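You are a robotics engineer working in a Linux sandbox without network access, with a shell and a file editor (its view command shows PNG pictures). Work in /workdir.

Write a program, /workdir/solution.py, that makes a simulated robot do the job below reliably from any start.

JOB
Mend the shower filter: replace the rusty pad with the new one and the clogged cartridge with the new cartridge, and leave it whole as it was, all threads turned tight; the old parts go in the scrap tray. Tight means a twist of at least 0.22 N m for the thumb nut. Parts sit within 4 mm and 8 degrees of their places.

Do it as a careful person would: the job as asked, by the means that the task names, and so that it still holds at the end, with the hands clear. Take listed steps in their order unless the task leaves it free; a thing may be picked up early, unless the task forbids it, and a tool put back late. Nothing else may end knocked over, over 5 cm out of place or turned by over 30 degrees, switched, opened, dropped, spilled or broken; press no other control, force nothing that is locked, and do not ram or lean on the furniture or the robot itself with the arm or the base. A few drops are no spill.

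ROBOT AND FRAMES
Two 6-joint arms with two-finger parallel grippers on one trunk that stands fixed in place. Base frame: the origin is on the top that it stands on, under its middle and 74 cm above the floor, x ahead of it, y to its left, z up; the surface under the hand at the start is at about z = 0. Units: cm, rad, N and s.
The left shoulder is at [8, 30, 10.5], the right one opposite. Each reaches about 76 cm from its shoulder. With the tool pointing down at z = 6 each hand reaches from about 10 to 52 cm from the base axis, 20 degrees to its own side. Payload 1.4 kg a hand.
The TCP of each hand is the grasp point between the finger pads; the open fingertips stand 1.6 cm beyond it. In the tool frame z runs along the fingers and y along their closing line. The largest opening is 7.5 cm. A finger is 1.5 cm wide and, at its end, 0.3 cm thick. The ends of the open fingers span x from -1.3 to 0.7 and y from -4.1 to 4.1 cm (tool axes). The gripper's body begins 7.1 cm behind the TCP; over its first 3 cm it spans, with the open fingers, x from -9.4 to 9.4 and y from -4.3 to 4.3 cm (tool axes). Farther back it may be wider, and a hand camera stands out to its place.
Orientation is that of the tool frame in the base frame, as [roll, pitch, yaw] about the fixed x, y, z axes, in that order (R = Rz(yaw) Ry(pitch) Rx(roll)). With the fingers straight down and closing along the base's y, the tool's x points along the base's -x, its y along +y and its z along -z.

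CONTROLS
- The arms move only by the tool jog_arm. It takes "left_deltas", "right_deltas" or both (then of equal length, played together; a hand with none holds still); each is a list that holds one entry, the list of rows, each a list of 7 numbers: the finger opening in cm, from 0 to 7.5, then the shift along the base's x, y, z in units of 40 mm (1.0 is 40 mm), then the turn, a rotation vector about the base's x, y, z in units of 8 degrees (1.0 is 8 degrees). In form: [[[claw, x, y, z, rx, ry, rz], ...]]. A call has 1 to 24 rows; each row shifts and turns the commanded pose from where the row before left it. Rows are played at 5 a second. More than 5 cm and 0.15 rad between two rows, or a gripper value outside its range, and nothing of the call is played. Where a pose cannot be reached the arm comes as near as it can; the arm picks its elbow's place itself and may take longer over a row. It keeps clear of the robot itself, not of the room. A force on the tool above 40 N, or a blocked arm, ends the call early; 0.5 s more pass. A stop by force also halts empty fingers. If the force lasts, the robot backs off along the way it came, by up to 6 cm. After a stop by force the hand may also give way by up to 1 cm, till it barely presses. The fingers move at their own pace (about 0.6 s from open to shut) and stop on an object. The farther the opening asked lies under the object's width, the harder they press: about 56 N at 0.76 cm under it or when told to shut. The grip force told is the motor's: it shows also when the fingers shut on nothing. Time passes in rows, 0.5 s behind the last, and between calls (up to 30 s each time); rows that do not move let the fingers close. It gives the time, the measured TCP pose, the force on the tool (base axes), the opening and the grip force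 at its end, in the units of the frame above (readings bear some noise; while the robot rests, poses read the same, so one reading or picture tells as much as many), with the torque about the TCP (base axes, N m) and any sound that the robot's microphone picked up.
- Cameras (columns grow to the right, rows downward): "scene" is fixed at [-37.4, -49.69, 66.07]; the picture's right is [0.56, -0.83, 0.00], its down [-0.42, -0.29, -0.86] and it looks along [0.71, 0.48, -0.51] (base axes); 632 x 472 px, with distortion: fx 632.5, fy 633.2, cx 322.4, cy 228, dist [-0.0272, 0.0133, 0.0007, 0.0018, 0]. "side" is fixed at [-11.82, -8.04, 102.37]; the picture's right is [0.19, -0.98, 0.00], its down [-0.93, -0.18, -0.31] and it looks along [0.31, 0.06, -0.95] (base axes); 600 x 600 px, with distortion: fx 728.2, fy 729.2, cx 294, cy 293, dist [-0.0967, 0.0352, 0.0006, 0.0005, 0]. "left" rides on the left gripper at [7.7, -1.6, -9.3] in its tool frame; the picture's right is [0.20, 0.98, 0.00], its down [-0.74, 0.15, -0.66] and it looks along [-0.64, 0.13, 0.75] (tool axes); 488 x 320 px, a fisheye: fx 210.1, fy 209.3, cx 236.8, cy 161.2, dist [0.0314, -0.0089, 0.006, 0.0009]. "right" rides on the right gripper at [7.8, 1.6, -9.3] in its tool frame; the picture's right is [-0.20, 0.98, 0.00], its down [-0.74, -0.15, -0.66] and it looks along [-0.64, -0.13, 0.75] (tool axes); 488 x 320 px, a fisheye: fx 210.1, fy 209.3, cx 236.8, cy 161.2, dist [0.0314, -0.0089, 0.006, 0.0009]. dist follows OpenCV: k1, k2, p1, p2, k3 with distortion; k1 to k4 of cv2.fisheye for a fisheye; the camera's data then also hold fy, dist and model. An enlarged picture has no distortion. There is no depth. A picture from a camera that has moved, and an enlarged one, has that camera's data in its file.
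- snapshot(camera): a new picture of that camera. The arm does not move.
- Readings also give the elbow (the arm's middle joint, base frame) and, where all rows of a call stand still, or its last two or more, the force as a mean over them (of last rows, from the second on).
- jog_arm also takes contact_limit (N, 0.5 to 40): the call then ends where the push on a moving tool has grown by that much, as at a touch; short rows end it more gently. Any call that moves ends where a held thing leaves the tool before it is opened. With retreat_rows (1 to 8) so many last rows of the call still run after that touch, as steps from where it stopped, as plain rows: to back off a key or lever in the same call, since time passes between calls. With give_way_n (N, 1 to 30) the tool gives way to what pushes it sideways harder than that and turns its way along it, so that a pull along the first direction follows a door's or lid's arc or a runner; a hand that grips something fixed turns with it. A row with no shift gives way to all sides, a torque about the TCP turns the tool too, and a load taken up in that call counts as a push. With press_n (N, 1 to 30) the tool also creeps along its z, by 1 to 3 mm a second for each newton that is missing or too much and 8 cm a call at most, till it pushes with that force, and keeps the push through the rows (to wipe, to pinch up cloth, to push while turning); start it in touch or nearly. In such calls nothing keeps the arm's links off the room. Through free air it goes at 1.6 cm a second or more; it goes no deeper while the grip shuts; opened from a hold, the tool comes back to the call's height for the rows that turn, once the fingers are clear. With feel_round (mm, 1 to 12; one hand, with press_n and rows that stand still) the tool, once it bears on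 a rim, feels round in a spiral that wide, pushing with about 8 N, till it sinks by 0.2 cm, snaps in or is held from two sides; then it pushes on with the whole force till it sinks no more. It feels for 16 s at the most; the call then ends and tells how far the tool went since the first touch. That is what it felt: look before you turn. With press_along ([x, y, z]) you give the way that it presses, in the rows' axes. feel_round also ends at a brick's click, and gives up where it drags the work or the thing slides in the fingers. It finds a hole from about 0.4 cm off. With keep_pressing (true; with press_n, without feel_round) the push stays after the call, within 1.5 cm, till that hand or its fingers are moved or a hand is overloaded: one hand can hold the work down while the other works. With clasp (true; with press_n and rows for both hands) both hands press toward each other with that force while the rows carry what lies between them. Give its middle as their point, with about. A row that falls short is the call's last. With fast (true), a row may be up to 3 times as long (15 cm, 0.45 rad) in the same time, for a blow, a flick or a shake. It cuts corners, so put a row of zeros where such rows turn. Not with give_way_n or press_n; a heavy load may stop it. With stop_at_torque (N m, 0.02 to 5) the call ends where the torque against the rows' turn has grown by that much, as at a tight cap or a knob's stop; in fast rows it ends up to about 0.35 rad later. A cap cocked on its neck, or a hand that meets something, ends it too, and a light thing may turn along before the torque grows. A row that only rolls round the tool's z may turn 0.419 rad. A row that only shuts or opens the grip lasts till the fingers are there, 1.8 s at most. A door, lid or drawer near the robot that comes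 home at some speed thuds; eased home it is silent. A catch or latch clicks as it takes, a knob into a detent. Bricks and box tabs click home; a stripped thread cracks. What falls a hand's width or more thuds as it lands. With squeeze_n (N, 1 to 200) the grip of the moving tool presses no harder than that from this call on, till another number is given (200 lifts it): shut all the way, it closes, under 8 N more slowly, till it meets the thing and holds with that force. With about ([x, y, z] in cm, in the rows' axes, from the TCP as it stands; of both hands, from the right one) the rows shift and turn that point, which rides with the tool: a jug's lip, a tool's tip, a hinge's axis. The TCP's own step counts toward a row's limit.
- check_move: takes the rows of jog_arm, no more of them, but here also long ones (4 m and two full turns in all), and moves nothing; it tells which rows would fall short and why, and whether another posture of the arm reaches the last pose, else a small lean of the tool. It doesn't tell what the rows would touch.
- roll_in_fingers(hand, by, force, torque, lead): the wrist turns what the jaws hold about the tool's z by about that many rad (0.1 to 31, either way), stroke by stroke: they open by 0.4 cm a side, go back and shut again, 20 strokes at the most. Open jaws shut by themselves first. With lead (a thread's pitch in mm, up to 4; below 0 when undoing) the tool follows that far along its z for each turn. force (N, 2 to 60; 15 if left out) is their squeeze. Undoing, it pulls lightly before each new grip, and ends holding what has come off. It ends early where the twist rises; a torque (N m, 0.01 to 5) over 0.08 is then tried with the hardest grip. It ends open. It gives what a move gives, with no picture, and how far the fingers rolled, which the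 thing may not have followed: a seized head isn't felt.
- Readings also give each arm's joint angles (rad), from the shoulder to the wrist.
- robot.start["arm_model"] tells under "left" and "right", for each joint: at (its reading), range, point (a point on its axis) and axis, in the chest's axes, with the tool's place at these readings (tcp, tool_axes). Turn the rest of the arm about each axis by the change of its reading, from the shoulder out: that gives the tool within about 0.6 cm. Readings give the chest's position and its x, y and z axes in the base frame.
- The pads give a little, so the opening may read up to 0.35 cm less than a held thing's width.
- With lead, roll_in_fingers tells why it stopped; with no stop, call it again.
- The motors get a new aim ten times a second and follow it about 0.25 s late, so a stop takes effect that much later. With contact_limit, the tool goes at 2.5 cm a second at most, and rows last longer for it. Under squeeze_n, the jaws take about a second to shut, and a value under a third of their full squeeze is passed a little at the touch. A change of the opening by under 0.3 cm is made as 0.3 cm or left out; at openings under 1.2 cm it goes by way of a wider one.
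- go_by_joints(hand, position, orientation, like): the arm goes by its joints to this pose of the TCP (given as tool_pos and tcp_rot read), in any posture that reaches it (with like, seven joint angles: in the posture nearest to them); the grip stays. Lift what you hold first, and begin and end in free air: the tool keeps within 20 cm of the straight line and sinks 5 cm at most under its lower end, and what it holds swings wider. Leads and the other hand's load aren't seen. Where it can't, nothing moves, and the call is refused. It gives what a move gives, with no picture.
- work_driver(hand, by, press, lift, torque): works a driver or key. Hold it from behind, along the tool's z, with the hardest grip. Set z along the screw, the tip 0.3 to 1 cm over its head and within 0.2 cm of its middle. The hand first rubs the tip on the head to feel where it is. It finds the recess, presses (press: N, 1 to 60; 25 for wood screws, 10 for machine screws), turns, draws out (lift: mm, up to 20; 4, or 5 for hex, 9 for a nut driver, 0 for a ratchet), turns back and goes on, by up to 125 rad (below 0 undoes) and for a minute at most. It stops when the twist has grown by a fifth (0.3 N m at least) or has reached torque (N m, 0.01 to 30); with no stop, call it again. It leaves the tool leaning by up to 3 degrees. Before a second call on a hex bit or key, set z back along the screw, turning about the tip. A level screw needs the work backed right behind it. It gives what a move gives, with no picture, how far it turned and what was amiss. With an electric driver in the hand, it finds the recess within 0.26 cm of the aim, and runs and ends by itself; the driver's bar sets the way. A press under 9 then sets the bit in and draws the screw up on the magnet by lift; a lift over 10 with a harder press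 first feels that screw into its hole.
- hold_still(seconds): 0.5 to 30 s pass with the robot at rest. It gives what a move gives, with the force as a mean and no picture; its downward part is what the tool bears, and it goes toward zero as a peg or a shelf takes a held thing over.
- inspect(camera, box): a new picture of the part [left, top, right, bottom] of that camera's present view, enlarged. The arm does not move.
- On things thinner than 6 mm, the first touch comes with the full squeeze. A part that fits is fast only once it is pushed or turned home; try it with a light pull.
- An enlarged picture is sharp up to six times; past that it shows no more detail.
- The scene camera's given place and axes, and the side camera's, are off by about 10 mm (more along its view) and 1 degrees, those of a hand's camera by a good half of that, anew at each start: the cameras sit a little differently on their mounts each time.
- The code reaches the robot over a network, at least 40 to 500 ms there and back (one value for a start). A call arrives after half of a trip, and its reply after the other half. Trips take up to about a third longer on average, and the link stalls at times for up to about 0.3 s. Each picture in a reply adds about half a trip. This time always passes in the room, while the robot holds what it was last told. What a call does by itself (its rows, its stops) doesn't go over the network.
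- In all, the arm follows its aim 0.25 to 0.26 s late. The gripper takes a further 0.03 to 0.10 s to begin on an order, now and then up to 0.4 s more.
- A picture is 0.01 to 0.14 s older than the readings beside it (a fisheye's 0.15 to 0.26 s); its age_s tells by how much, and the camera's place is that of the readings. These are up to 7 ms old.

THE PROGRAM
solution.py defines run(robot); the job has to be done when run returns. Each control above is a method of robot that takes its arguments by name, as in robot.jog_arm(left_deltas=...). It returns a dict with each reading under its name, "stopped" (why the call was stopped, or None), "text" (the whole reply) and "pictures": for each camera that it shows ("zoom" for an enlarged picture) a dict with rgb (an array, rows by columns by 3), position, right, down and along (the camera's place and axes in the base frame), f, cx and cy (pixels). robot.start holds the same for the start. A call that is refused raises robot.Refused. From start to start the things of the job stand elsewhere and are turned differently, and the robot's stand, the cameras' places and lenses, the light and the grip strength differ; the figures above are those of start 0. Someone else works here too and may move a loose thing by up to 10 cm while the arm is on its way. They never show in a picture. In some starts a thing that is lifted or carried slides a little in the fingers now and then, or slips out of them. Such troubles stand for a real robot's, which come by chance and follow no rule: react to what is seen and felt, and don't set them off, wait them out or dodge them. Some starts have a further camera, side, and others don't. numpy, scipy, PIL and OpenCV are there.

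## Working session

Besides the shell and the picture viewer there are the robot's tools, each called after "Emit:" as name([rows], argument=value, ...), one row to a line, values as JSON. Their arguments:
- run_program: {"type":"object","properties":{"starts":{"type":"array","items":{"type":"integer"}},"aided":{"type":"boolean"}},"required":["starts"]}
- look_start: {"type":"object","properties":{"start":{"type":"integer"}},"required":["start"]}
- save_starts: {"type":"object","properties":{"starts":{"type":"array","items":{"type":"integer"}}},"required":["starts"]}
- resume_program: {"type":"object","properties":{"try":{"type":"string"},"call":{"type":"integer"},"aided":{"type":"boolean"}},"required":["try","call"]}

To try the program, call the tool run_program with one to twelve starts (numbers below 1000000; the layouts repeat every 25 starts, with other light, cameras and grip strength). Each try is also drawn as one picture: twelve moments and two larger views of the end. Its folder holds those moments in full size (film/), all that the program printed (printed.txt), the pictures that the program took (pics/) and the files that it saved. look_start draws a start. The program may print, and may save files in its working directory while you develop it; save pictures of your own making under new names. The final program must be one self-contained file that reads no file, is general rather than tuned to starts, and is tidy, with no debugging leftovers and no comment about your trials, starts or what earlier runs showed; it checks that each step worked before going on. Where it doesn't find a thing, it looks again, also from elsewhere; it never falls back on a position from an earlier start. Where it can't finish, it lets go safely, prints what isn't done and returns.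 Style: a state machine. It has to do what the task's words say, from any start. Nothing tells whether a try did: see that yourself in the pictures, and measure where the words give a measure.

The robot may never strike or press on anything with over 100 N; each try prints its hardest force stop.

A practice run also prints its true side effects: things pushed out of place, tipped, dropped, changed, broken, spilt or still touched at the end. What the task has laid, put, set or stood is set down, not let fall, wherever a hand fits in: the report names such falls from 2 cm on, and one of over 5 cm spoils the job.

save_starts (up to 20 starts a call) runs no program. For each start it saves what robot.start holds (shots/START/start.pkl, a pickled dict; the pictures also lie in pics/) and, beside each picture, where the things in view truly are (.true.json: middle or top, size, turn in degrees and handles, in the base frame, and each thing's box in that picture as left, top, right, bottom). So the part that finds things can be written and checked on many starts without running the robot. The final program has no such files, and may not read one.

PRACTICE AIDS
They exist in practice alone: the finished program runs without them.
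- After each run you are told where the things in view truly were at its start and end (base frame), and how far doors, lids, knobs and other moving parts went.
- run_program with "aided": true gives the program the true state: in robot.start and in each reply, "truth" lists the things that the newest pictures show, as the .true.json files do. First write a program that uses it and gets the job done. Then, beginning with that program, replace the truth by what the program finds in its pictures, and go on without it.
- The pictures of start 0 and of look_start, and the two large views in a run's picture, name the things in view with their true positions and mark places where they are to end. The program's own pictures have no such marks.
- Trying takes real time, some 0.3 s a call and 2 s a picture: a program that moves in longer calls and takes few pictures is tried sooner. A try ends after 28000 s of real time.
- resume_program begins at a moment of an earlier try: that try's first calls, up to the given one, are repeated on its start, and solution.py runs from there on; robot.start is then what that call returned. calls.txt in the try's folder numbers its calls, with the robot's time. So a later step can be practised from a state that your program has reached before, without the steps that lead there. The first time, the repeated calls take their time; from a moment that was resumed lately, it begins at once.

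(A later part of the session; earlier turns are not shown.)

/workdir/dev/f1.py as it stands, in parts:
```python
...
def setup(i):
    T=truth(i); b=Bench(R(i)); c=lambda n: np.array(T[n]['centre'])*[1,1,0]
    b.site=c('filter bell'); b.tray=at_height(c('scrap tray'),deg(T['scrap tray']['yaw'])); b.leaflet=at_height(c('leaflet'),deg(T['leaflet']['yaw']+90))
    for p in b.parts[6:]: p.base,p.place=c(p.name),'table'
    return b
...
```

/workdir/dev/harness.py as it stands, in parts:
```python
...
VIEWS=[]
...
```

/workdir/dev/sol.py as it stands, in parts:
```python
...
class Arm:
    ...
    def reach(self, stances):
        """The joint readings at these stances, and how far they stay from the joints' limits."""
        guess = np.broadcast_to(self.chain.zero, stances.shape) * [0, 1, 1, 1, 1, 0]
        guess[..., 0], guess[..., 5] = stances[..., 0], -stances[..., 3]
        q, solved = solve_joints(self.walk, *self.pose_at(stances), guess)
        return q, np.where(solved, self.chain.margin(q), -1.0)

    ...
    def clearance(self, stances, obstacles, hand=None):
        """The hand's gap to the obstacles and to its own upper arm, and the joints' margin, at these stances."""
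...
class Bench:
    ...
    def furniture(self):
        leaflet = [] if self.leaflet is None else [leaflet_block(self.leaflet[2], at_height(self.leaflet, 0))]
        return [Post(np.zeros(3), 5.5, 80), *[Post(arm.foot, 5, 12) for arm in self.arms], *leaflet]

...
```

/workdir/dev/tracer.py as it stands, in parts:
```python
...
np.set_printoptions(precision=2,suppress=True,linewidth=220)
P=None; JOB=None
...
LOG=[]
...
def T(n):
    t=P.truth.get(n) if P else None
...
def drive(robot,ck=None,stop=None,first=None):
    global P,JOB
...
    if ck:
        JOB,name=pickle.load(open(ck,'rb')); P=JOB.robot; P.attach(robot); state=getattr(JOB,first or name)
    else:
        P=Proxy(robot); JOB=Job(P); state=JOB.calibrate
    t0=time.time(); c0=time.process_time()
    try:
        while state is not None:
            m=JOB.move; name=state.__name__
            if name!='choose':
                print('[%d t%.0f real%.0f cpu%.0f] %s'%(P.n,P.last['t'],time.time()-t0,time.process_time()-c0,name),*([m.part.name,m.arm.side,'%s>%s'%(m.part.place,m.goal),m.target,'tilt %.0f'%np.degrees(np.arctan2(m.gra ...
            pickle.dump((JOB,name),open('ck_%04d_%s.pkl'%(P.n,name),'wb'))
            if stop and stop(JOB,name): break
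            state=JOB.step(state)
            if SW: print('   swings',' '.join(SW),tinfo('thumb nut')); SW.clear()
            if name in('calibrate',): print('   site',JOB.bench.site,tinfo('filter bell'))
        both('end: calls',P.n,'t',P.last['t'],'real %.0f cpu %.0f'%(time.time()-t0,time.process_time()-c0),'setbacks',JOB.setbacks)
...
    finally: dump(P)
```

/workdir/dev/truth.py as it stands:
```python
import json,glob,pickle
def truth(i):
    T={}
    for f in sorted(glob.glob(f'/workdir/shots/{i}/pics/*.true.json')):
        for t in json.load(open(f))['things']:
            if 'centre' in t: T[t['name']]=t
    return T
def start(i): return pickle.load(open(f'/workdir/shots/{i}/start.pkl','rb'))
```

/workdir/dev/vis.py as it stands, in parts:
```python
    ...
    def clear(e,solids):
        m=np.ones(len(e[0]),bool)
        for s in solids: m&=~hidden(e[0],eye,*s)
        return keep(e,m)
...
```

Emit:
run_program(starts=[1,2,6,9,10,12,13,17,20,22,23,29], aided=true)

```text
start 1: the program ran to its end; ended at 62 s after 44 calls; force stops 0; side effects: none; picture: runs/023_start1/film.png
truly, at the start (base frame, cm): new pad middle [38.8, -12.2, 1.0], turned -55.0 degrees; new cartridge middle [35.5, -29.9, 3.0], turned 179.0 degrees; spreader disc middle [28.5, -15.0, 12.6], turned -90.0 degrees; filter bell middle [28.5, -15.0, 9.1], turned -90.0 degrees; sealing ring middle [28.5, -15.0, 14.6], turned -90.0 degrees; thumb nut middle [28.5, -15.0, 16.0], turned -90.0 degrees; rusty pad middle [28.5, -15.0, 5.0], turned -90.0 degrees; clogged cartridge middle [28.5, -15.0, 9.0], turned -90.0 degrees; scrap tray top [27.9, 14.4, 0.4], turned -75.0 degrees; scrap tray middle [27.9, 14.4, 1.5], turned -75.0 degrees; leaflet middle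 [58.5, -5.7, 13.3], turned -78.0 degrees
truly, at the end (base frame, cm): new pad middle [38.8, -12.2, 1.0], turned -55.0 degrees; new cartridge middle [35.5, -29.9, 3.0], turned 179.0 degrees; spreader disc middle [28.5, -15.0, 12.6], turned -90.0 degrees; filter bell middle [28.5, -15.0, 9.1], turned -90.0 degrees; sealing ring middle [28.5, -15.0, 14.6], turned -90.0 degrees; thumb nut middle [28.5, -15.0, 16.0], turned -90.0 degrees; rusty pad middle [28.5, -15.0, 5.0], turned -90.0 degrees; clogged cartridge middle [28.5, -15.0, 9.0], turned -90.0 degrees; scrap tray top [27.9, 14.4, 0.4], turned -75.0 degrees; scrap tray middle [27.9, 14.4, 1.5], turned -75.0 degrees
[0 t0 real0 cpu0] calibrate
   fingers l v0 1.00/73 True
   fingers r v1 1.00/71 True
   snap l (-35,18,22,1,-20) v2
   sight l (-35,18,23,-1,-24) v3 0.90/138 True tip off mm [ -6.06   3.01 -21.59] [0.96 0.82 0.94]
   sight l (-44,21,24,3,-26) v4 0.92/135 True tip off mm [-4.63  3.35  1.59] [1.  0.8 1. ]
   sight l (-26,21,24,-16,-29) v5 0.85/137 True tip off mm [2.22 1.2  0.23] [1.   0.65 0.94]
   sight l (-51,20,22,18,-30) v6 0.80/138 True tip off mm [3.99 3.27 2.38] [0.94 0.59 0.97]
   sight r (13,19,21,4,-27) v7 0.90/130 True tip off mm [0.83 1.69 2.59] [1.   0.76 1.  ]
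   sight r (66,17,21,-9,-25) v8 0.91/134 True tip off mm [-5.79 -7.07  1.45] [0.98 0.8  1.  ]
   sight r (40,20,23,-10,-26) v9 0.91/127 True tip off mm [ 1.08  0.41 -0.27] [1.  0.8 1. ]
   site [ 29.29 -15.45  -0.03]  | true [ 28.5 -15.    9.1] tilt 0
[20 t27 real32 cpu2] survey
   snap r (34,18,22,-0,-21) v10
   snap r (72,18,22,0,-21) v11
   snap r (-6,18,22,-0,-21) v12
(1.45, 19, 21, 0, -0.12, 0) the right arm cannot go there
   snap r (52,23,21,-0,-14) v13
   snap r (11,23,21,0,-14) v14
   snap r (-35,21,21,0,-15) v15
   snap l (-34,19,22,-1,-23) v16
   snap l (-72,19,22,0,-23) v17
   snap l (6,19,22,0,-23) v18
(1.45, 19, 21, 0, -0.12, 0) the left arm cannot go there
   snap l (-51,24,21,-0,-16) v19
   snap l (-11,24,21,0,-16) v20
   snap l (34,21,21,-0,-17) v21
end: calls 44 t 61.6 real 71 cpu 3 setbacks 0

start 2: the program ran to its end; ended at 90 s after 45 calls; force stops 0; side effects: none; picture: runs/023_start2/film.png
truly, at the start (base frame, cm): new pad middle [36.0, -1.6, 1.0], turned -17.0 degrees; new cartridge middle [23.3, -2.0, 3.0], turned 151.0 degrees; spreader disc middle [28.5, 10.0, 12.6], turned -90.0 degrees; filter bell middle [28.5, 10.0, 9.1], turned -90.0 degrees; sealing ring middle [28.5, 10.0, 14.6], turned -90.0 degrees; thumb nut middle [28.5, 10.0, 16.0], turned -90.0 degrees; rusty pad middle [28.5, 10.0, 5.0], turned -90.0 degrees; clogged cartridge middle [28.5, 10.0, 9.0], turned -90.0 degrees; scrap tray top [24.5, 36.6, 0.4], turned -63.0 degrees; scrap tray middle [24.5, 36.6, 1.5], turned -63.0 degrees; leaflet middle [60.2, 12.4, 13.3], turned -97.0 degrees
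truly, at the end (base frame, cm): new pad middle [36.0, -1.6, 1.0], turned -17.0 degrees; new cartridge middle [23.3, -2.0, 3.0], turned 151.0 degrees; spreader disc middle [28.5, 10.0, 12.6], turned -90.0 degrees; filter bell middle [28.5, 10.0, 9.1], turned -90.0 degrees; sealing ring middle [28.5, 10.0, 14.6], turned -90.0 degrees; thumb nut middle [28.5, 10.0, 16.0], turned -90.0 degrees; rusty pad middle [28.5, 10.0, 5.0], turned -90.0 degrees; clogged cartridge middle [28.5, 10.0, 9.0], turned -90.0 degrees; scrap tray top [24.5, 36.6, 0.4], turned -63.0 degrees; scrap tray middle [24.5, 36.6, 1.5], turned -63.0 degrees
[0 t0 real0 cpu0] calibrate
   fingers l v0 0.96/71 True
   fingers r v1 0.98/64 True
   snap l (-36,17,22,0,-20) v2
   sight l (-34,18,23,-3,-23) v3 0.90/131 True tip off mm [-10.35  -1.74 -10.97] [1.   0.76 1.  ]
   sight l (-66,21,21,27,-25) v4 0.94/69 True tip off mm [-3.62  9.37  3.  ] [0.96 0.78 1.  ]
   sight l (-27,17,19,15,-28) v5 0.88/96 True tip off mm [ 1.22  2.15 -0.28] [0.89 0.72 1.  ]
   sight l (-12,20,19,-28,-27) v6 0.90/52 True tip off mm [0.09 5.55 0.26] [0.94  nan 0.6 ]
   sight r (40,21,26,-2,-28) v7 0.84/134 True tip off mm [ -2.75 -15.04 -12.6 ] [0.79 0.8  1.  ]
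   sight r (58,19,20,-35,-26) v8 0.87/130 True tip off mm [-0.15  0.19  8.3 ] [0.9  0.79 0.94]
   sight r (16,20,22,26,-29) v9 0.79/139 True tip off mm [-2.72 -0.47 -2.56] [0.67 0.79 0.97]
   site [29.72 10.24  0.01]  | true [28.5 10.   9.1] tilt 0
[20 t40 real44 cpu4] survey
   snap r (35,19,22,-0,-22) v10
   snap r (71,18,22,-0,-21) v11
   snap r (-6,19,22,1,-22) v12
(1.45, 19, 21, 0, -0.12, 0) the right arm cannot go there
   snap r (52,23,21,0,-15) v13
   snap r (11,24,21,0,-14) v14
   snap r (-34,21,21,-0,-16) v15
   snap l (-34,19,23,-1,-23) v16
   snap l (-72,19,22,2,-23) v17
   snap l (6,19,22,-1,-22) v18
(1.45, 19, 21, 0, -0.12, 0) the left arm cannot go there
   snap l (-52,24,21,0,-16) v19
   snap l (-12,24,21,1,-16) v20
   snap l (35,21,21,-1,-17) v21
end: calls 45 t 88.8 real 94 cpu 5 setbacks 0

start 6: the program ran to its end; ended at 70 s after 45 calls; force stops 0; side effects: none; picture: runs/023_start6/film.png
truly, at the start (base frame, cm): new pad middle [33.2, -8.4, 1.0], turned -90.0 degrees; new cartridge middle [33.6, -33.7, 3.0], turned -109.0 degrees; spreader disc middle [23.5, -5.0, 12.6], turned -90.0 degrees; filter bell middle [23.5, -5.0, 9.1], turned -90.0 degrees; sealing ring middle [23.5, -5.0, 14.6], turned -90.0 degrees; thumb nut middle [23.5, -5.0, 16.0], turned -90.0 degrees; rusty pad middle [23.5, -5.0, 5.0], turned -90.0 degrees; clogged cartridge middle [23.5, -5.0, 9.0], turned -90.0 degrees; scrap tray top [26.1, 12.8, 0.4], turned -113.0 degrees; scrap tray middle [26.1, 12.8, 1.5], turned -113.0 degrees; leaflet middle [52.6, -3.9, 13.3], turned -98.0 degrees
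truly, at the end (base frame, cm): new pad middle [33.2, -8.4, 1.0], turned -90.0 degrees; new cartridge middle [33.6, -33.7, 3.0], turned -109.0 degrees; spreader disc middle [23.5, -5.0, 12.6], turned -90.0 degrees; filter bell middle [23.5, -5.0, 9.1], turned -90.0 degrees; sealing ring middle [23.5, -5.0, 14.6], turned -90.0 degrees; thumb nut middle [23.5, -5.0, 16.0], turned -90.0 degrees; rusty pad middle [23.5, -5.0, 5.0], turned -90.0 degrees; clogged cartridge middle [23.5, -5.0, 9.0], turned -90.0 degrees; scrap tray top [26.1, 12.8, 0.4], turned -113.0 degrees; scrap tray middle [26.1, 12.8, 1.5], turned -113.0 degrees
[0 t0 real0 cpu0] calibrate
   fingers l v0 0.90/67 True
   fingers r v1 1.00/72 True
   snap l (-35,18,22,-1,-20) v2
   sight l (-33,18,23,-4,-25) v3 0.89/134 True tip off mm [-11.29   1.2  -12.21] [0.91 0.8  1.  ]
   sight l (-66,21,21,34,-27) v4 0.88/90 True tip off mm [-0.65  9.05  3.52] [0.94 0.7  1.  ]
   sight l (-33,19,20,-11,-30) v5 0.90/120 True tip off mm [ 5.72  2.4  -1.5 ] [0.98 0.74 0.97]
   sight l (-48,20,18,16,-28) v6 0.83/94 True tip off mm [ 1.66  3.66 -0.21] [0.83 0.65 1.  ]
   sight r (36,20,24,2,-25) v7 0.91/127 True tip off mm [-4.74 10.33 14.13] [1.  0.8 1. ]
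   sight r (59,19,21,-41,-27) v8 0.96/106 True tip off mm [-1.89  7.37  1.25] [1.   0.87 1.  ]
   sight r (14,16,22,28,-27) v9 0.90/134 True tip off mm [0.79 0.2  0.49] [0.98 0.78 1.  ]
   site [23.83 -5.28 -0.04]  | true [23.5 -5.   9.1] tilt 0
[20 t30 real35 cpu2] survey
   snap r (34,17,22,0,-18) v10
   snap r (72,17,22,-0,-18) v11
   snap r (-6,17,22,1,-18) v12
(1.45, 19, 21, 0, -0.12, 0) the right arm cannot go there
   snap r (51,21,21,-0,-11) v13
   snap r (12,22,21,0,-11) v14
   snap r (-34,19,21,-0,-12) v15
   snap l (-35,19,23,-1,-24) v16
   snap l (-71,20,22,-0,-24) v17
   snap l (6,19,22,1,-23) v18
(1.45, 19, 21, 0, -0.12, 0) the left arm cannot go there
   snap l (-51,24,21,-1,-17) v19
   snap l (-11,24,21,0,-16) v20
   snap l (34,21,21,0,-18) v21
end: calls 45 t 69.4 real 77 cpu 3 setbacks 0

start 9: the program ran to its end; ended at 86 s after 45 calls; force stops 0; side effects: none; picture: runs/023_start9/film.png
truly, at the start (base frame, cm): new pad middle [35.1, -27.5, 1.0], turned 91.0 degrees; new cartridge middle [24.1, -13.2, 3.0], turned -97.0 degrees; spreader disc middle [23.5, 5.0, 12.6], turned -90.0 degrees; filter bell middle [23.5, 5.0, 9.1], turned -90.0 degrees; sealing ring middle [23.5, 5.0, 14.6], turned -90.0 degrees; thumb nut middle [23.5, 5.0, 16.0], turned -90.0 degrees; rusty pad middle [23.5, 5.0, 5.0], turned -90.0 degrees; clogged cartridge middle [23.5, 5.0, 9.0], turned -90.0 degrees; scrap tray top [30.3, 38.8, 0.4], turned -81.0 degrees; scrap tray middle [30.3, 38.8, 1.5], turned -81.0 degrees; leaflet middle [49.1, 1.3, 13.3], turned -84.0 degrees
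truly, at the end (base frame, cm): new pad middle [35.1, -27.5, 1.0], turned 91.0 degrees; new cartridge middle [24.1, -13.2, 3.0], turned -97.0 degrees; spreader disc middle [23.5, 5.0, 12.6], turned -90.0 degrees; filter bell middle [23.5, 5.0, 9.1], turned -90.0 degrees; sealing ring middle [23.5, 5.0, 14.6], turned -90.0 degrees; thumb nut middle [23.5, 5.0, 16.0], turned -90.0 degrees; rusty pad middle [23.5, 5.0, 5.0], turned -90.0 degrees; clogged cartridge middle [23.5, 5.0, 9.0], turned -90.0 degrees; scrap tray top [30.3, 38.8, 0.4], turned -81.0 degrees; scrap tray middle [30.3, 38.8, 1.5], turned -81.0 degrees
[0 t0 real0 cpu0] calibrate
   fingers l v0 0.92/65 True
   fingers r v1 0.95/65 True
   snap l (-36,18,22,2,-19) v2
   sight l (-36,18,22,2,-19) v3 0.47/135 False tip off mm None [0.6  0.5  0.23]
   sight l (-35,17,22,2,-15) v4 0.93/86 True tip off mm [ 5.03 -7.06 14.72] [1.   0.74 1.  ]
   sight l (-66,17,20,36,-28) v5 0.90/134 True tip off mm [ 4.49 -5.36  4.07] [0.98 0.77 1.  ]
   sight l (-44,18,20,-45,-24) v6 0.91/131 True tip off mm [ 1.36 -1.18  0.95] [1.   0.79 1.  ]
   sight l (-15,17,21,-39,-24) v7 1.00/47 True tip off mm [ 1.42  1.77 -2.17] [ 1. nan nan]
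   sight r (45,18,20,-0,-22) v8 0.90/91 True tip off mm [ 7.89  5.64 18.44] [0.98 0.74 0.9 ]
   sight r (71,20,24,-29,-28) v9 0.93/92 True tip off mm [1.36 1.01 2.84] [1.   0.79 1.  ]
   sight r (24,19,23,23,-25) v10 0.90/134 True tip off mm [ 2.97 -1.62  0.29] [0.98 0.8  0.94]
   site [22.45  5.14  0.01]  | true [23.5  5.   9.1] tilt 0
[21 t42 real50 cpu8] survey
   snap r (35,17,22,-1,-18) v11
   snap r (71,17,22,0,-18) v12
   snap r (-6,17,22,1,-17) v13
(1.45, 19, 21, 0, -0.12, 0) the right arm cannot go there
   snap r (51,22,21,-1,-11) v14
   snap r (12,22,21,2,-10) v15
   snap r (-34,19,21,-0,-12) v16
   snap l (-34,17,22,0,-18) v17
   snap l (-72,17,22,-0,-18) v18
   snap l (7,17,22,-2,-18) v19
(1.45, 19, 21, 0, -0.12, 0) the left arm cannot go there
   snap l (-51,22,21,1,-10) v20
   snap l (-12,21,21,-0,-10) v21
   snap l (34,19,21,0,-11) v22
end: calls 45 t 85.1 real 92 cpu 8 setbacks 0

start 10: the program ran to its end; ended at 85 s after 47 calls; force stops 0; side effects: none; picture: runs/023_start10/film.png
truly, at the start (base frame, cm): new pad middle [27.4, -35.9, 1.0], turned 90.0 degrees; new cartridge middle [21.4, -18.3, 3.0], turned 70.0 degrees; spreader disc middle [18.5, 0.0, 12.6], turned -90.0 degrees; filter bell middle [18.5, 0.0, 9.1], turned -90.0 degrees; sealing ring middle [18.5, 0.0, 14.6], turned -90.0 degrees; thumb nut middle [18.5, 0.0, 16.0], turned -90.0 degrees; rusty pad middle [18.5, 0.0, 5.0], turned -90.0 degrees; clogged cartridge middle [18.5, 0.0, 9.0], turned -90.0 degrees; scrap tray top [22.9, 34.9, 0.4], turned -95.0 degrees; scrap tray middle [22.9, 34.9, 1.5], turned -95.0 degrees; leaflet middle [43.6, -11.5, 13.3], turned -89.0 degrees
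truly, at the end (base frame, cm): new pad middle [27.4, -35.9, 1.0], turned 90.0 degrees; new cartridge middle [21.4, -18.3, 3.0], turned 70.0 degrees; spreader disc middle [18.5, 0.0, 12.6], turned -90.0 degrees; filter bell middle [18.5, 0.0, 9.1], turned -90.0 degrees; sealing ring middle [18.5, 0.0, 14.6], turned -90.0 degrees; thumb nut middle [18.5, 0.0, 16.0], turned -90.0 degrees; rusty pad middle [18.5, 0.0, 5.0], turned -90.0 degrees; clogged cartridge middle [18.5, 0.0, 9.0], turned -90.0 degrees; scrap tray top [22.9, 34.9, 0.4], turned -95.0 degrees; scrap tray middle [22.9, 34.9, 1.5], turned -95.0 degrees; leaflet middle [43.6, -11.5, 13.3], turned -89.0 degrees
[0 t0 real0 cpu0] calibrate
   fingers l v0 0.91/45 True
   fingers r v1 0.99/70 True
   snap l (-35,18,22,1,-20) v2
   sight l (-35,18,22,1,-18) v3 0.90/130 True tip off mm [ 2.73 -1.51  5.24] [0.98 0.78 1.  ]
   sight l (-76,17,20,24,-27) v4 0.90/134 True tip off mm [ 4.15 -1.56  4.47] [0.96 0.8  1.  ]
   sight l (-44,17,21,-16,-28) v5 1.00/57 True tip off mm [1.26 1.03 2.36] [ 1. nan  1.]
   sight l (-62,20,24,1,-23) v6 0.89/129 True tip off mm [ 2.5  -3.61  2.08] [1.   0.75 1.  ]
   sight r (48,18,20,-2,-23) v7 0.90/115 True tip off mm [-0.32  5.04 11.07] [1.  0.7 1. ]
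   sight r (75,18,22,-22,-26) v8 0.90/132 True tip off mm [-0.15  2.64  4.1 ] [0.96 0.8  1.  ]
   sight r (28,16,22,27,-27) v9 0.90/134 True tip off mm [-1.1  -2.1  -1.71] [1.   0.8  0.94]
   site [18.26 -0.12  0.  ]  | true [18.5  0.   9.1] tilt 0
[20 t35 real40 cpu3] survey
   snap r (34,17,22,-0,-18) v10
   snap r (71,17,22,0,-19) v11
   snap r (-6,17,22,1,-18) v12
(1.45, 19, 21, 0, -0.12, 0) the right arm cannot go there
   snap r (52,22,21,-1,-10) v13
   snap r (11,22,21,1,-11) v14
   snap r (-34,20,21,-0,-13) v15
   snap l (-34,17,23,0,-20) v16
   snap l (-72,17,22,-0,-18) v17
   snap l (5,17,22,-0,-19) v18
   snap l (-81,21,20,33,-9) v19
   snap l (-52,22,21,0,-12) v20
   snap l (-11,22,21,-0,-12) v21
   snap l (34,20,21,0,-14) v22
end: calls 47 t 84.4 real 92 cpu 3 setbacks 0

start 12: the program ran to its end; ended at 66 s after 44 calls; force stops 0; side effects: none; picture: runs/023_start12/film.png
truly, at the start (base frame, cm): new pad middle [11.8, 15.7, 1.0], turned 85.0 degrees; new cartridge middle [22.3, -9.9, 3.0], turned -97.0 degrees; spreader disc middle [23.5, 10.0, 12.6], turned -90.0 degrees; filter bell middle [23.5, 10.0, 9.1], turned -90.0 degrees; sealing ring middle [23.5, 10.0, 14.6], turned -90.0 degrees; thumb nut middle [23.5, 10.0, 16.0], turned -90.0 degrees; rusty pad middle [23.5, 10.0, 5.0], turned -90.0 degrees; clogged cartridge middle [23.5, 10.0, 9.0], turned -90.0 degrees; scrap tray top [24.9, 38.1, 0.4], turned -82.0 degrees; scrap tray middle [24.9, 38.1, 1.5], turned -82.0 degrees; leaflet middle [54.6, 11.9, 13.3], turned -70.0 degrees
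truly, at the end (base frame, cm): new pad middle [11.8, 15.7, 1.0], turned 85.0 degrees; new cartridge middle [22.3, -9.9, 3.0], turned -97.0 degrees; spreader disc middle [23.5, 10.0, 12.6], turned -90.0 degrees; filter bell middle [23.5, 10.0, 9.1], turned -90.0 degrees; sealing ring middle [23.5, 10.0, 14.6], turned -90.0 degrees; thumb nut middle [23.5, 10.0, 16.0], turned -90.0 degrees; rusty pad middle [23.5, 10.0, 5.0], turned -90.0 degrees; clogged cartridge middle [23.5, 10.0, 9.0], turned -90.0 degrees; scrap tray top [24.9, 38.1, 0.4], turned -82.0 degrees; scrap tray middle [24.9, 38.1, 1.5], turned -82.0 degrees
[0 t0 real0 cpu0] calibrate
   fingers l v0 1.00/72 True
   fingers r v1 0.98/64 True
   snap l (-35,18,22,1,-20) v2
   sight l (-35,18,22,-0,-21) v3 0.96/112 True tip off mm [-2.74 -0.42 -1.13] [1.   0.87 1.  ]
   sight l (-73,17,22,24,-26) v4 0.90/105 True tip off mm [0.47 4.31 1.78] [0.98 0.7  1.  ]
   sight l (-42,17,20,-35,-24) v5 0.92/131 True tip off mm [ 2.59  3.55 -1.95] [1.  0.8 1. ]
   sight l (-15,19,19,-43,-25) v6 0.97/69 True tip off mm [ 0.81  0.43 -0.8 ] [0.98 0.9  1.  ]
   sight r (43,20,25,2,-24) v7 0.90/134 True tip off mm [-5.66 11.28 18.21] [0.98 0.8  0.97]
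   sight r (66,18,19,-37,-28) v8 0.93/90 True tip off mm [-2.67  0.85  1.9 ] [0.98 0.75 1.  ]
   sight r (26,20,23,22,-25) v9 0.91/137 True tip off mm [ 1.39 -0.83  0.32] [1.   0.8  0.94]
   site [23.55  9.83 -0.01]  | true [23.5 10.   9.1] tilt 0
[20 t30 real37 cpu2] survey
   snap r (34,17,22,-0,-19) v10
   snap r (72,17,22,-1,-18) v11
   snap r (-7,17,22,2,-18) v12
(1.45, 19, 21, 0, -0.12, 0) the right arm cannot go there
   snap r (51,22,21,-0,-11) v13
   snap r (12,22,21,1,-11) v14
   snap r (-34,20,21,-1,-13) v15
   snap l (-34,18,22,0,-20) v16
   snap l (-72,18,22,0,-20) v17
   snap l (6,18,22,-0,-20) v18
(1.45, 19, 21, 0, -0.12, 0) the left arm cannot go there
   snap l (-52,23,21,1,-14) v19
   snap l (-12,23,21,-0,-14) v20
   snap l (34,21,21,0,-15) v21
end: calls 44 t 65.9 real 78 cpu 3 setbacks 0

start 13: the program ran to its end; ended at 72 s after 47 calls; force stops 0; side effects: none; picture: runs/023_start13/film.png
truly, at the start (base frame, cm): new pad middle [12.4, -15.5, 1.0], turned 80.0 degrees; new cartridge middle [26.6, 2.2, 3.0], turned 63.0 degrees; spreader disc middle [18.5, 10.0, 12.6], turned -90.0 degrees; filter bell middle [18.5, 10.0, 9.1], turned -90.0 degrees; sealing ring middle [18.5, 10.0, 14.6], turned -90.0 degrees; thumb nut middle [18.5, 10.0, 16.0], turned -90.0 degrees; rusty pad middle [18.5, 10.0, 5.0], turned -90.0 degrees; clogged cartridge middle [18.5, 10.0, 9.0], turned -90.0 degrees; scrap tray top [30.7, 35.2, 0.4], turned -63.0 degrees; scrap tray middle [30.7, 35.2, 1.5], turned -63.0 degrees; leaflet middle [41.5, 0.3, 13.3], turned -88.0 degrees
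truly, at the end (base frame, cm): new pad middle [12.4, -15.5, 1.0], turned 80.0 degrees; new cartridge middle [26.6, 2.2, 3.0], turned 63.0 degrees; spreader disc middle [18.5, 10.0, 12.6], turned -90.0 degrees; filter bell middle [18.5, 10.0, 9.1], turned -90.0 degrees; sealing ring middle [18.5, 10.0, 14.6], turned -90.0 degrees; thumb nut middle [18.5, 10.0, 16.0], turned -90.0 degrees; rusty pad middle [18.5, 10.0, 5.0], turned -90.0 degrees; clogged cartridge middle [18.5, 10.0, 9.0], turned -90.0 degrees; scrap tray top [30.7, 35.2, 0.4], turned -63.0 degrees; scrap tray middle [30.7, 35.2, 1.5], turned -63.0 degrees
[0 t0 real0 cpu0] calibrate
   fingers l v0 1.00/65 True
   fingers r v1 0.98/66 True
   snap l (-35,18,22,1,-20) v2
   sight l (-35,18,22,-1,-22) v3 0.95/125 True tip off mm [-5.6  -0.98  0.28] [1.   0.89 1.  ]
   sight l (-77,17,20,34,-28) v4 0.91/133 True tip off mm [ 0.27 -0.89  1.16] [0.98 0.8  1.  ]
   sight l (-47,18,19,-24,-18) v5 0.89/127 True tip off mm [-0.68 -0.69 -0.14] [1.   0.75 1.  ]
   sight l (-24,19,18,-51,-26) v6 1.00/52 True tip off mm [-0.27  0.69 -1.21] [ 1. nan nan]
   sight r (49,21,25,-1,-26) v7 0.87/132 True tip off mm [-12.08  -0.45   4.49] [0.98 0.71 1.  ]
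   sight r (70,19,21,-36,-28) v8 0.91/138 True tip off mm [-2.09  2.41  0.15] [0.98 0.8  1.  ]
   sight r (32,20,23,22,-25) v9 0.92/138 True tip off mm [-0.27 -0.74 -0.13] [1.  0.8 1. ]
   site [18.9  10.07 -0.  ]  | true [18.5 10.   9.1] tilt 0
[20 t31 real37 cpu2] survey
   snap r (34,18,22,1,-20) v10
   snap r (72,18,22,-1,-19) v11
   snap r (-5,18,22,0,-19) v12
(1.45, 19, 21, 0, -0.12, 0) the right arm cannot go there
   snap r (52,22,21,-1,-13) v13
   snap r (11,22,21,0,-12) v14
   snap r (-34,20,21,0,-14) v15
   snap l (-34,18,22,-1,-22) v16
   snap l (-72,19,22,1,-21) v17
   snap l (6,18,22,-0,-21) v18
   snap l (-83,22,21,15,-14) v19
   snap l (-52,23,21,-0,-14) v20
   snap l (-11,23,21,-0,-14) v21
   snap l (34,21,21,1,-16) v22
end: calls 47 t 72.0 real 82 cpu 3 setbacks 0

start 17: the program ran to its end; ended at 78 s after 47 calls; force stops 0; side effects: none; picture: runs/023_start17/film.png
truly, at the start (base frame, cm): new pad middle [20.4, -2.1, 1.0], turned -100.0 degrees; new cartridge middle [12.8, -5.8, 3.0], turned -104.0 degrees; spreader disc middle [18.5, 10.0, 12.6], turned -90.0 degrees; filter bell middle [18.5, 10.0, 9.1], turned -90.0 degrees; sealing ring middle [18.5, 10.0, 14.6], turned -90.0 degrees; thumb nut middle [18.5, 10.0, 16.0], turned -90.0 degrees; rusty pad middle [18.5, 10.0, 5.0], turned -90.0 degrees; clogged cartridge middle [18.5, 10.0, 9.0], turned -90.0 degrees; scrap tray top [30.2, 40.3, 0.4], turned -101.0 degrees; scrap tray middle [30.2, 40.3, 1.5], turned -101.0 degrees; leaflet middle [40.9, 3.1, 13.3], turned -80.0 degrees
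truly, at the end (base frame, cm): new pad middle [20.4, -2.1, 1.0], turned -100.0 degrees; new cartridge middle [12.8, -5.8, 3.0], turned -104.0 degrees; spreader disc middle [18.5, 10.0, 12.6], turned -90.0 degrees; filter bell middle [18.5, 10.0, 9.1], turned -90.0 degrees; sealing ring middle [18.5, 10.0, 14.6], turned -90.0 degrees; thumb nut middle [18.5, 10.0, 16.0], turned -90.0 degrees; rusty pad middle [18.5, 10.0, 5.0], turned -90.0 degrees; clogged cartridge middle [18.5, 10.0, 9.0], turned -90.0 degrees; scrap tray top [30.2, 40.3, 0.4], turned -101.0 degrees; scrap tray middle [30.2, 40.3, 1.5], turned -101.0 degrees; leaflet middle [40.9, 3.1, 13.3], turned -80.0 degrees
[0 t0 real0 cpu0] calibrate
   fingers l v0 0.99/69 True
   fingers r v1 0.97/70 True
   snap l (-35,18,22,-0,-20) v2
   sight l (-37,18,22,3,-20) v3 0.94/125 True tip off mm [ 5.16  7.96 -3.43] [1.   0.86 1.  ]
   sight l (-71,18,20,41,-28) v4 0.91/130 True tip off mm [2.44 2.41 1.26] [0.98 0.8  1.  ]
   sight l (-36,17,21,-23,-28) v5 0.88/110 True tip off mm [ 0.13  2.1  -0.3 ] [1.   0.63 1.  ]
   sight l (-59,17,22,-1,-24) v6 0.89/128 True tip off mm [ 0.29 -0.17  1.56] [1.   0.75 1.  ]
   sight r (49,18,21,-5,-21) v7 0.89/138 True tip off mm [-4.34 11.05 10.99] [0.98 0.8  0.91]
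   sight r (70,19,22,-40,-28) v8 0.90/136 True tip off mm [ 0.82 -0.22  0.79] [0.98 0.8  0.94]
   sight r (29,17,23,25,-26) v9 0.90/140 True tip off mm [ 3.11 -1.22 -0.22] [0.98 0.8  0.94]
   site [18.4   9.87 -0.01]  | true [18.5 10.   9.1] tilt 0
[20 t33 real41 cpu3] survey
   snap r (34,17,22,0,-18) v10
   snap r (71,17,22,-0,-19) v11
   snap r (-6,16,22,2,-17) v12
(1.45, 19, 21, 0, -0.12, 0) the right arm cannot go there
   snap r (51,22,21,-1,-10) v13
   snap r (12,21,21,1,-10) v14
   snap r (-34,20,21,-0,-13) v15
   snap l (-35,18,22,0,-21) v16
   snap l (-71,18,22,0,-19) v17
   snap l (6,18,22,-0,-20) v18
   snap l (-81,21,20,34,-12) v19
   snap l (-52,23,21,1,-13) v20
   snap l (-11,23,21,-1,-14) v21
   snap l (34,21,21,0,-15) v22
end: calls 47 t 77.1 real 88 cpu 4 setbacks 0

start 20: the program ran to its end; ended at 73 s after 45 calls; force stops 0; side effects: none; picture: runs/023_start20/film.png
truly, at the start (base frame, cm): new pad middle [27.8, -19.2, 1.0], turned -132.0 degrees; new cartridge middle [21.7, -29.0, 3.0], turned 70.0 degrees; spreader disc middle [18.5, -5.0, 12.6], turned -90.0 degrees; filter bell middle [18.5, -5.0, 9.1], turned -90.0 degrees; sealing ring middle [18.5, -5.0, 14.6], turned -90.0 degrees; thumb nut middle [18.5, -5.0, 16.0], turned -90.0 degrees; rusty pad middle [18.5, -5.0, 5.0], turned -90.0 degrees; clogged cartridge middle [18.5, -5.0, 9.0], turned -90.0 degrees; scrap tray top [30.9, 20.1, 0.4], turned -93.0 degrees; scrap tray middle [30.9, 20.1, 1.5], turned -93.0 degrees; leaflet middle [44.5, -15.1, 13.3], turned -90.0 degrees
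truly, at the end (base frame, cm): new pad middle [27.8, -19.2, 1.0], turned -132.0 degrees; new cartridge middle [21.7, -29.0, 3.0], turned 70.0 degrees; spreader disc middle [18.5, -5.0, 12.6], turned -90.0 degrees; filter bell middle [18.5, -5.0, 9.1], turned -90.0 degrees; sealing ring middle [18.5, -5.0, 14.6], turned -90.0 degrees; thumb nut middle [18.5, -5.0, 16.0], turned -90.0 degrees; rusty pad middle [18.5, -5.0, 5.0], turned -90.0 degrees; clogged cartridge middle [18.5, -5.0, 9.0], turned -90.0 degrees; scrap tray top [30.9, 20.1, 0.4], turned -93.0 degrees; scrap tray middle [30.9, 20.1, 1.5], turned -93.0 degrees; leaflet middle [44.5, -15.1, 13.3], turned -90.0 degrees
[0 t0 real0 cpu0] calibrate
   fingers l v0 0.90/62 True
   fingers r v1 1.00/70 True
   snap l (-35,18,22,1,-20) v2
   sight l (-34,18,22,-2,-21) v3 0.92/134 True tip off mm [-5.19 -4.16  5.74] [1.  0.8 1. ]
   sight l (-68,17,21,31,-27) v4 0.92/106 True tip off mm [4.54 2.01 4.68] [1.  0.7 1. ]
   sight l (-42,20,21,-24,-28) v5 0.98/81 True tip off mm [3.18 0.38 1.92] [1.   0.87 1.  ]
   sight l (-62,20,22,-10,-27) v6 0.88/133 True tip off mm [ 3.55 -2.23  2.7 ] [0.98 0.73 1.  ]
   sight r (43,19,21,-0,-26) v7 0.92/130 True tip off mm [-8.48 -0.86  3.37] [0.98 0.82 1.  ]
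   sight r (71,17,22,-23,-26) v8 0.88/130 True tip off mm [0.16 2.91 1.64] [1.   0.73 1.  ]
   sight r (26,17,20,29,-25) v9 0.90/122 True tip off mm [-0.34 -0.85  0.04] [1.   0.75 0.97]
   site [18.83 -4.93 -0.  ]  | true [18.5 -5.   9.1] tilt 0
[20 t32 real37 cpu3] survey
   snap r (35,18,22,-0,-20) v10
   snap r (72,18,22,-0,-20) v11
   snap r (-6,18,22,-0,-20) v12
(1.45, 19, 21, 0, -0.12, 0) the right arm cannot go there
   snap r (52,23,21,-1,-13) v13
   snap r (12,23,21,-0,-13) v14
   snap r (-34,20,21,0,-15) v15
   snap l (-35,18,22,0,-21) v16
   snap l (-71,18,22,0,-21) v17
   snap l (6,18,22,0,-20) v18
(1.45, 19, 21, 0, -0.12, 0) the left arm cannot go there
   snap l (-51,23,21,-0,-14) v19
   snap l (-12,23,21,0,-14) v20
   snap l (34,21,21,0,-15) v21
end: calls 45 t 72.5 real 80 cpu 3 setbacks 0

start 22: the program ran to its end; ended at 82 s after 45 calls; force stops 0; side effects: none; picture: runs/023_start22/film.png
truly, at the start (base frame, cm): new pad middle [35.8, -29.5, 1.0], turned -129.0 degrees; new cartridge middle [27.4, -45.5, 3.0], turned 90.0 degrees; spreader disc middle [28.5, -15.0, 12.6], turned -90.0 degrees; filter bell middle [28.5, -15.0, 9.1], turned -90.0 degrees; sealing ring middle [28.5, -15.0, 14.6], turned -90.0 degrees; thumb nut middle [28.5, -15.0, 16.0], turned -90.0 degrees; rusty pad middle [28.5, -15.0, 5.0], turned -90.0 degrees; clogged cartridge middle [28.5, -15.0, 9.0], turned -90.0 degrees; scrap tray top [22.2, 17.8, 0.4], turned -83.0 degrees; leaflet middle [51.6, -22.6, 13.3], turned -87.0 degrees; scrap tray middle [22.2, 17.8, 1.5], turned -83.0 degrees
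truly, at the end (base frame, cm): new pad middle [35.8, -29.5, 1.0], turned -129.0 degrees; new cartridge middle [27.4, -45.5, 3.0], turned 90.0 degrees; spreader disc middle [28.5, -15.0, 12.6], turned -90.0 degrees; filter bell middle [28.5, -15.0, 9.1], turned -90.0 degrees; sealing ring middle [28.5, -15.0, 14.6], turned -90.0 degrees; thumb nut middle [28.5, -15.0, 16.0], turned -90.0 degrees; rusty pad middle [28.5, -15.0, 5.0], turned -90.0 degrees; clogged cartridge middle [28.5, -15.0, 9.0], turned -90.0 degrees; scrap tray top [22.2, 17.8, 0.4], turned -83.0 degrees; scrap tray middle [22.2, 17.8, 1.5], turned -83.0 degrees; leaflet middle [51.6, -22.6, 13.3], turned -87.0 degrees
[0 t0 real0 cpu0] calibrate
   fingers l v0 0.91/70 True
   fingers r v1 0.98/64 True
   snap l (-35,18,22,1,-20) v2
   sight l (-35,18,22,-0,-20) v3 0.91/137 True tip off mm [-1.29 -2.07  1.05] [0.98 0.82 0.97]
   sight l (-58,16,21,31,-27) v4 0.90/136 True tip off mm [8.24 3.04 6.15] [0.94 0.83 0.94]
   sight l (-31,18,21,-7,-28) v5 0.92/138 True tip off mm [ 5.59  3.83 -1.19] [1.   0.82 0.97]
   sight l (-47,19,23,6,-26) v6 0.93/88 True tip off mm [1.8  1.59 1.19] [0.98 0.76 1.  ]
   sight r (21,16,22,-5,-24) v7 0.97/105 True tip off mm [-0.71  2.36 10.15] [1.  0.9 1. ]
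   sight r (69,15,21,-13,-25) v8 0.91/128 True tip off mm [ 6.33 11.25  2.09] [0.98 0.79 1.  ]
   sight r (-3,17,19,47,-27) v9 1.00/46 True tip off mm [ 1.69 -4.63 -1.85] [ 1. nan nan]
   site [ 27.55 -15.26  -0.03]  | true [ 28.5 -15.    9.1] tilt 0
[20 t35 real38 cpu2] survey
   snap r (34,17,22,-0,-18) v10
   snap r (71,17,22,-0,-18) v11
   snap r (-6,17,22,2,-18) v12
(1.45, 19, 21, 0, -0.12, 0) the right arm cannot go there
   snap r (51,22,21,-0,-11) v13
   snap r (12,21,21,1,-10) v14
   snap r (-34,19,21,-1,-12) v15
   snap l (-35,18,22,0,-20) v16
   snap l (-71,18,22,-0,-20) v17
   snap l (5,18,22,0,-19) v18
(1.45, 19, 21, 0, -0.12, 0) the left arm cannot go there
   snap l (-51,23,21,0,-13) v19
   snap l (-12,22,21,-0,-13) v20
   snap l (34,20,21,1,-15) v21
end: calls 45 t 81.5 real 85 cpu 3 setbacks 0

start 23: the program ran to its end; ended at 88 s after 46 calls; force stops 0; side effects: none; picture: runs/023_start23/film.png
truly, at the start (base frame, cm): new pad middle [28.3, -19.1, 1.0], turned -67.0 degrees; new cartridge middle [35.9, -11.7, 3.0], turned 139.0 degrees; spreader disc middle [23.5, 10.0, 12.6], turned -90.0 degrees; filter bell middle [23.5, 10.0, 9.1], turned -90.0 degrees; sealing ring middle [23.5, 10.0, 14.6], turned -90.0 degrees; thumb nut middle [23.5, 10.0, 16.0], turned -90.0 degrees; rusty pad middle [23.5, 10.0, 5.0], turned -90.0 degrees; clogged cartridge middle [23.5, 10.0, 9.0], turned -90.0 degrees; scrap tray top [22.6, 43.9, 0.4], turned -125.0 degrees; leaflet middle [51.8, 16.8, 13.3], turned -81.0 degrees; scrap tray middle [22.6, 43.9, 1.5], turned -125.0 degrees
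truly, at the end (base frame, cm): new pad middle [28.3, -19.1, 1.0], turned -67.0 degrees; new cartridge middle [35.9, -11.7, 3.0], turned 139.0 degrees; spreader disc middle [23.5, 10.0, 12.6], turned -90.0 degrees; filter bell middle [23.5, 10.0, 9.1], turned -90.0 degrees; sealing ring middle [23.5, 10.0, 14.6], turned -90.0 degrees; thumb nut middle [23.5, 10.0, 16.0], turned -90.0 degrees; rusty pad middle [23.5, 10.0, 5.0], turned -90.0 degrees; clogged cartridge middle [23.5, 10.0, 9.0], turned -90.0 degrees; scrap tray top [22.6, 43.9, 0.4], turned -125.0 degrees; scrap tray middle [22.6, 43.9, 1.5], turned -125.0 degrees; leaflet middle [51.8, 16.8, 13.3], turned -81.0 degrees
[0 t0 real0 cpu0] calibrate
   fingers l v0 0.99/70 True
   fingers r v1 0.99/73 True
   snap l (-35,18,22,0,-20) v2
   sight l (-36,18,22,1,-22) v3 0.89/116 True tip off mm [-3.05  5.51 -5.9 ] [1.  0.7 1. ]
   sight l (-69,18,20,36,-29) v4 0.87/134 True tip off mm [2.32 6.18 0.99] [0.94 0.73 1.  ]
   sight l (-45,18,19,-30,-27) v5 0.92/132 True tip off mm [-0.6  -0.77  0.5 ] [1.   0.82 1.  ]
   sight l (-14,19,19,-44,-25) v6 0.96/46 True tip off mm [1.59 0.72 0.69] [0.96  nan  nan]
   sight r (42,20,25,0,-24) v7 0.90/134 True tip off mm [ 0.53  8.11 12.51] [0.98 0.79 1.  ]
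   sight r (71,20,25,-12,-27) v8 0.91/134 True tip off mm [-1.51 -0.57  3.39] [0.98 0.8  1.  ]
   sight r (21,21,23,28,-25) v9 0.89/138 True tip off mm [ 0.07 -0.85 -3.2 ] [1.   0.8  0.88]
   site [24.17  9.72 -0.02]  | true [23.5 10.   9.1] tilt 0
[20 t38 real40 cpu2] survey
   snap r (34,18,22,1,-19) v10
   snap r (73,17,22,-1,-18) v11
   snap r (-7,17,22,1,-18) v12
(1.45, 19, 21, 0, -0.12, 0) the right arm cannot go there
   snap r (52,22,21,-0,-12) v13
   snap r (11,22,21,1,-12) v14
   snap r (-34,20,21,-1,-12) v15
   snap l (-35,19,22,0,-23) v16
   snap l (-71,19,22,-0,-22) v17
   snap l (5,19,22,1,-22) v18
   snap l (-81,22,21,26,-15) v19
   snap l (-52,24,21,0,-16) v20
   snap l (-11,24,21,-0,-15) v21
   snap l (34,21,21,1,-17) v22
end: calls 46 t 87.5 real 91 cpu 3 setbacks 0

start 29: the program ran to its end; ended at 80 s after 46 calls; force stops 0; side effects: none; picture: runs/023_start29/film.png
truly, at the start (base frame, cm): new pad middle [28.2, -0.9, 1.0], turned -112.0 degrees; new cartridge middle [33.3, -19.7, 3.0], turned -127.0 degrees; spreader disc middle [28.5, 10.0, 12.6], turned -90.0 degrees; filter bell middle [28.5, 10.0, 9.1], turned -90.0 degrees; sealing ring middle [28.5, 10.0, 14.6], turned -90.0 degrees; thumb nut middle [28.5, 10.0, 16.0], turned -90.0 degrees; rusty pad middle [28.5, 10.0, 5.0], turned -90.0 degrees; clogged cartridge middle [28.5, 10.0, 9.0], turned -90.0 degrees; scrap tray top [31.2, 29.5, 0.4], turned -109.0 degrees; scrap tray middle [31.2, 29.5, 1.5], turned -109.0 degrees; leaflet middle [56.6, 4.7, 13.3], turned -90.0 degrees
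truly, at the end (base frame, cm): new pad middle [28.2, -0.9, 1.0], turned -112.0 degrees; new cartridge middle [33.3, -19.7, 3.0], turned -127.0 degrees; spreader disc middle [28.5, 10.0, 12.6], turned -90.0 degrees; filter bell middle [28.5, 10.0, 9.1], turned -90.0 degrees; sealing ring middle [28.5, 10.0, 14.6], turned -90.0 degrees; thumb nut middle [28.5, 10.0, 16.0], turned -90.0 degrees; rusty pad middle [28.5, 10.0, 5.0], turned -90.0 degrees; clogged cartridge middle [28.5, 10.0, 9.0], turned -90.0 degrees; scrap tray top [31.2, 29.5, 0.4], turned -109.0 degrees; scrap tray middle [31.2, 29.5, 1.5], turned -109.0 degrees
[0 t0 real0 cpu0] calibrate
   fingers l v0 0.91/69 True
   fingers r v1 0.98/63 True
   snap l (-37,18,22,3,-19) v2
   sight l (-38,18,21,5,-17) v3 0.86/131 True tip off mm [7.13 1.72 8.53] [1.   0.67 1.  ]
   sight l (-72,20,24,20,-26) v4 0.89/114 True tip off mm [ 3.44 -6.83  3.1 ] [0.98 0.69 1.  ]
   sight l (-31,17,19,15,-28) v5 0.84/102 True tip off mm [-0.84 -0.69 -0.52] [0.85 0.69 1.  ]
   sight l (-17,20,19,-28,-28) v6 0.83/78 True tip off mm [-0.86  3.04 -2.6 ] [0.78 0.81 1.  ]
   sight r (38,20,25,-0,-24) v7 0.91/134 True tip off mm [-0.03 11.92 18.03] [0.98 0.8  1.  ]
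   sight r (65,20,20,-48,-28) v8 0.86/138 True tip off mm [-1.95  4.01 -0.68] [0.94 0.77 0.91]
   sight r (19,20,22,26,-29) v9 0.88/138 True tip off mm [-0.5   0.99 -0.62] [0.96 0.8  0.91]
   site [27.67  9.88  0.01]  | true [28.5 10.   9.1] tilt 0
[20 t35 real40 cpu2] survey
   snap r (34,17,22,0,-18) v10
   snap r (71,17,22,-0,-18) v11
   snap r (-7,17,22,2,-17) v12
(1.45, 19, 21, 0, -0.12, 0) the right arm cannot go there
   snap r (51,22,21,-1,-11) v13
   snap r (12,21,21,1,-10) v14
   snap r (-34,19,21,-0,-12) v15
   snap l (-34,17,22,0,-18) v16
   snap l (-72,17,22,0,-17) v17
   snap l (5,17,22,0,-18) v18
   snap l (-81,20,20,28,-10) v19
   snap l (-52,22,21,0,-11) v20
   snap l (-11,22,21,-0,-11) v21
   snap l (34,19,21,0,-13) v22
end: calls 46 t 79.4 real 87 cpu 3 setbacks 0
```

```bash
cd /workdir/dev && python3 - <<'E'
s=open('tracer.py').read()
s=s.replace("P=None; JOB=None\n","""P=None; JOB=None
import builtins
LOG=[]
def print(*a,flush=False):
    if not LOG: LOG.append(open('log.txt','w'))
    builtins.print(*a,file=LOG[0],flush=True)
def both(*a): print(*a); builtins.print(*a)
sol.print=lambda *a: both('!!',P.n,*a)
""")
s=s.replace("        print('end: calls'","        both('end: calls'").replace("except Exception: traceback.print_exc(file=sys.stdout)","except Exception: both(traceback.format_exc())")
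s=s.replace("    global P,JOB\n","    global P,JOB\n    LOG.clear(); harness.VIEWS.clear()\n")
s=s.replace("os.makedirs('ck',exist_ok=True); ","")
open('tracer.py','w').write(s)
E
cat > f5.py <<'E'
from f1 import *
np.set_printoptions(precision=2,suppress=True,linewidth=200)
b=setup(1)
for a in b.arms:
  for s in [(1.25,19,21,0,-.12,0),(1.35,19,21,0,-.12,0),(1.45,19,21,0,-.12,0),(1.45,22,21,0,-.25,0),(1.6,22,21,0,-.25,0),(1.45,17,22,0,-.31,0),(1.25,17,22,0,-.31,0)]:
    s=np.array(s)*[a.inward,1,1,1,1,1]; print(a.side,s,*a.reach(s),a.clearance(s[None],b.furniture()[:1])[0],a.clearance(s[None],[])[0])
E
python3 f5.py; ls ../runs/023_start1
```

```text
left [-1.25 19.   21.    0.   -0.12  0.  ] [ 1.25 -0.19  1.64  1.57  1.57  0.  ] -0.07391180290197652 [3.71] [4.86]
left [-1.35 19.   21.    0.   -0.12  0.  ] [ 1.35 -0.19  1.64  1.57  1.57  0.  ] -0.07392536666236849 [1.09] [4.86]
left [-1.45 19.   21.    0.   -0.12  0.  ] [ 1.38 -0.21  1.67  1.56  1.58  0.29] -1.0 [1.47] [6.57]
left [-1.45 22.   21.    0.   -0.25  0.  ] [ 1.38 -0.24  1.7   1.44  1.62  0.48] -1.0 [1.45] [9.69]
left [-1.6  22.   21.    0.   -0.25  0.  ] [-1.54 -1.19  1.52  3.06  1.57  3.14] -1.0 [-5.36] [-0.42]
left [-1.45 17.   22.    0.   -0.31  0.  ] [ 1.39 -0.44  1.78  1.49  1.61  0.33] -1.0 [2.78] [6.7]
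left [-1.25 17.   22.    0.   -0.31  0.  ] [ 1.25 -0.41  1.75  1.5   1.57  0.  ] 0.004971043893831295 [4.17] [4.65]
right [ 1.25 19.   21.    0.   -0.12  0.  ] [ 1.25 -0.19  1.64  1.57  1.57  0.  ] -0.07373314111163132 [3.71] [4.87]
right [ 1.35 19.   21.    0.   -0.12  0.  ] [ 1.35 -0.19  1.64  1.57  1.57  0.  ] -0.073733141111612 [1.09] [4.87]
right [ 1.45 19.   21.    0.   -0.12  0.  ] [ 1.45 -0.19  1.64  1.57  1.57  0.  ] -0.07373314111158846 [-1.31] [4.87]
right [ 1.45 22.   21.    0.   -0.25  0.  ] [ 1.45 -0.2   1.65  1.45  1.57  0.  ] 0.055400956201141716 [-1.87] [6.39]
right [ 1.6  22.   21.    0.   -0.25  0.  ] [ 1.6  -0.2   1.65  1.45  1.57  0.  ] 0.05540095620119034 [-5.36] [6.39]
right [ 1.45 17.   22.    0.   -0.31  0.  ] [ 1.45 -0.41  1.75  1.5   1.57  0.  ] 0.0051863589146456945 [0.69] [4.66]
right [ 1.25 17.   22.    0.   -0.31  0.  ] [ 1.25 -0.41  1.75  1.5   1.57  0.  ] 0.005186358914563538 [4.17] [4.66]
calls.pkl
calls.txt
ck
ck_0000_calibrate.pkl
ck_0020_survey.pkl
film
film.png
pics
printed.txt
solution.py
views.pkl
```

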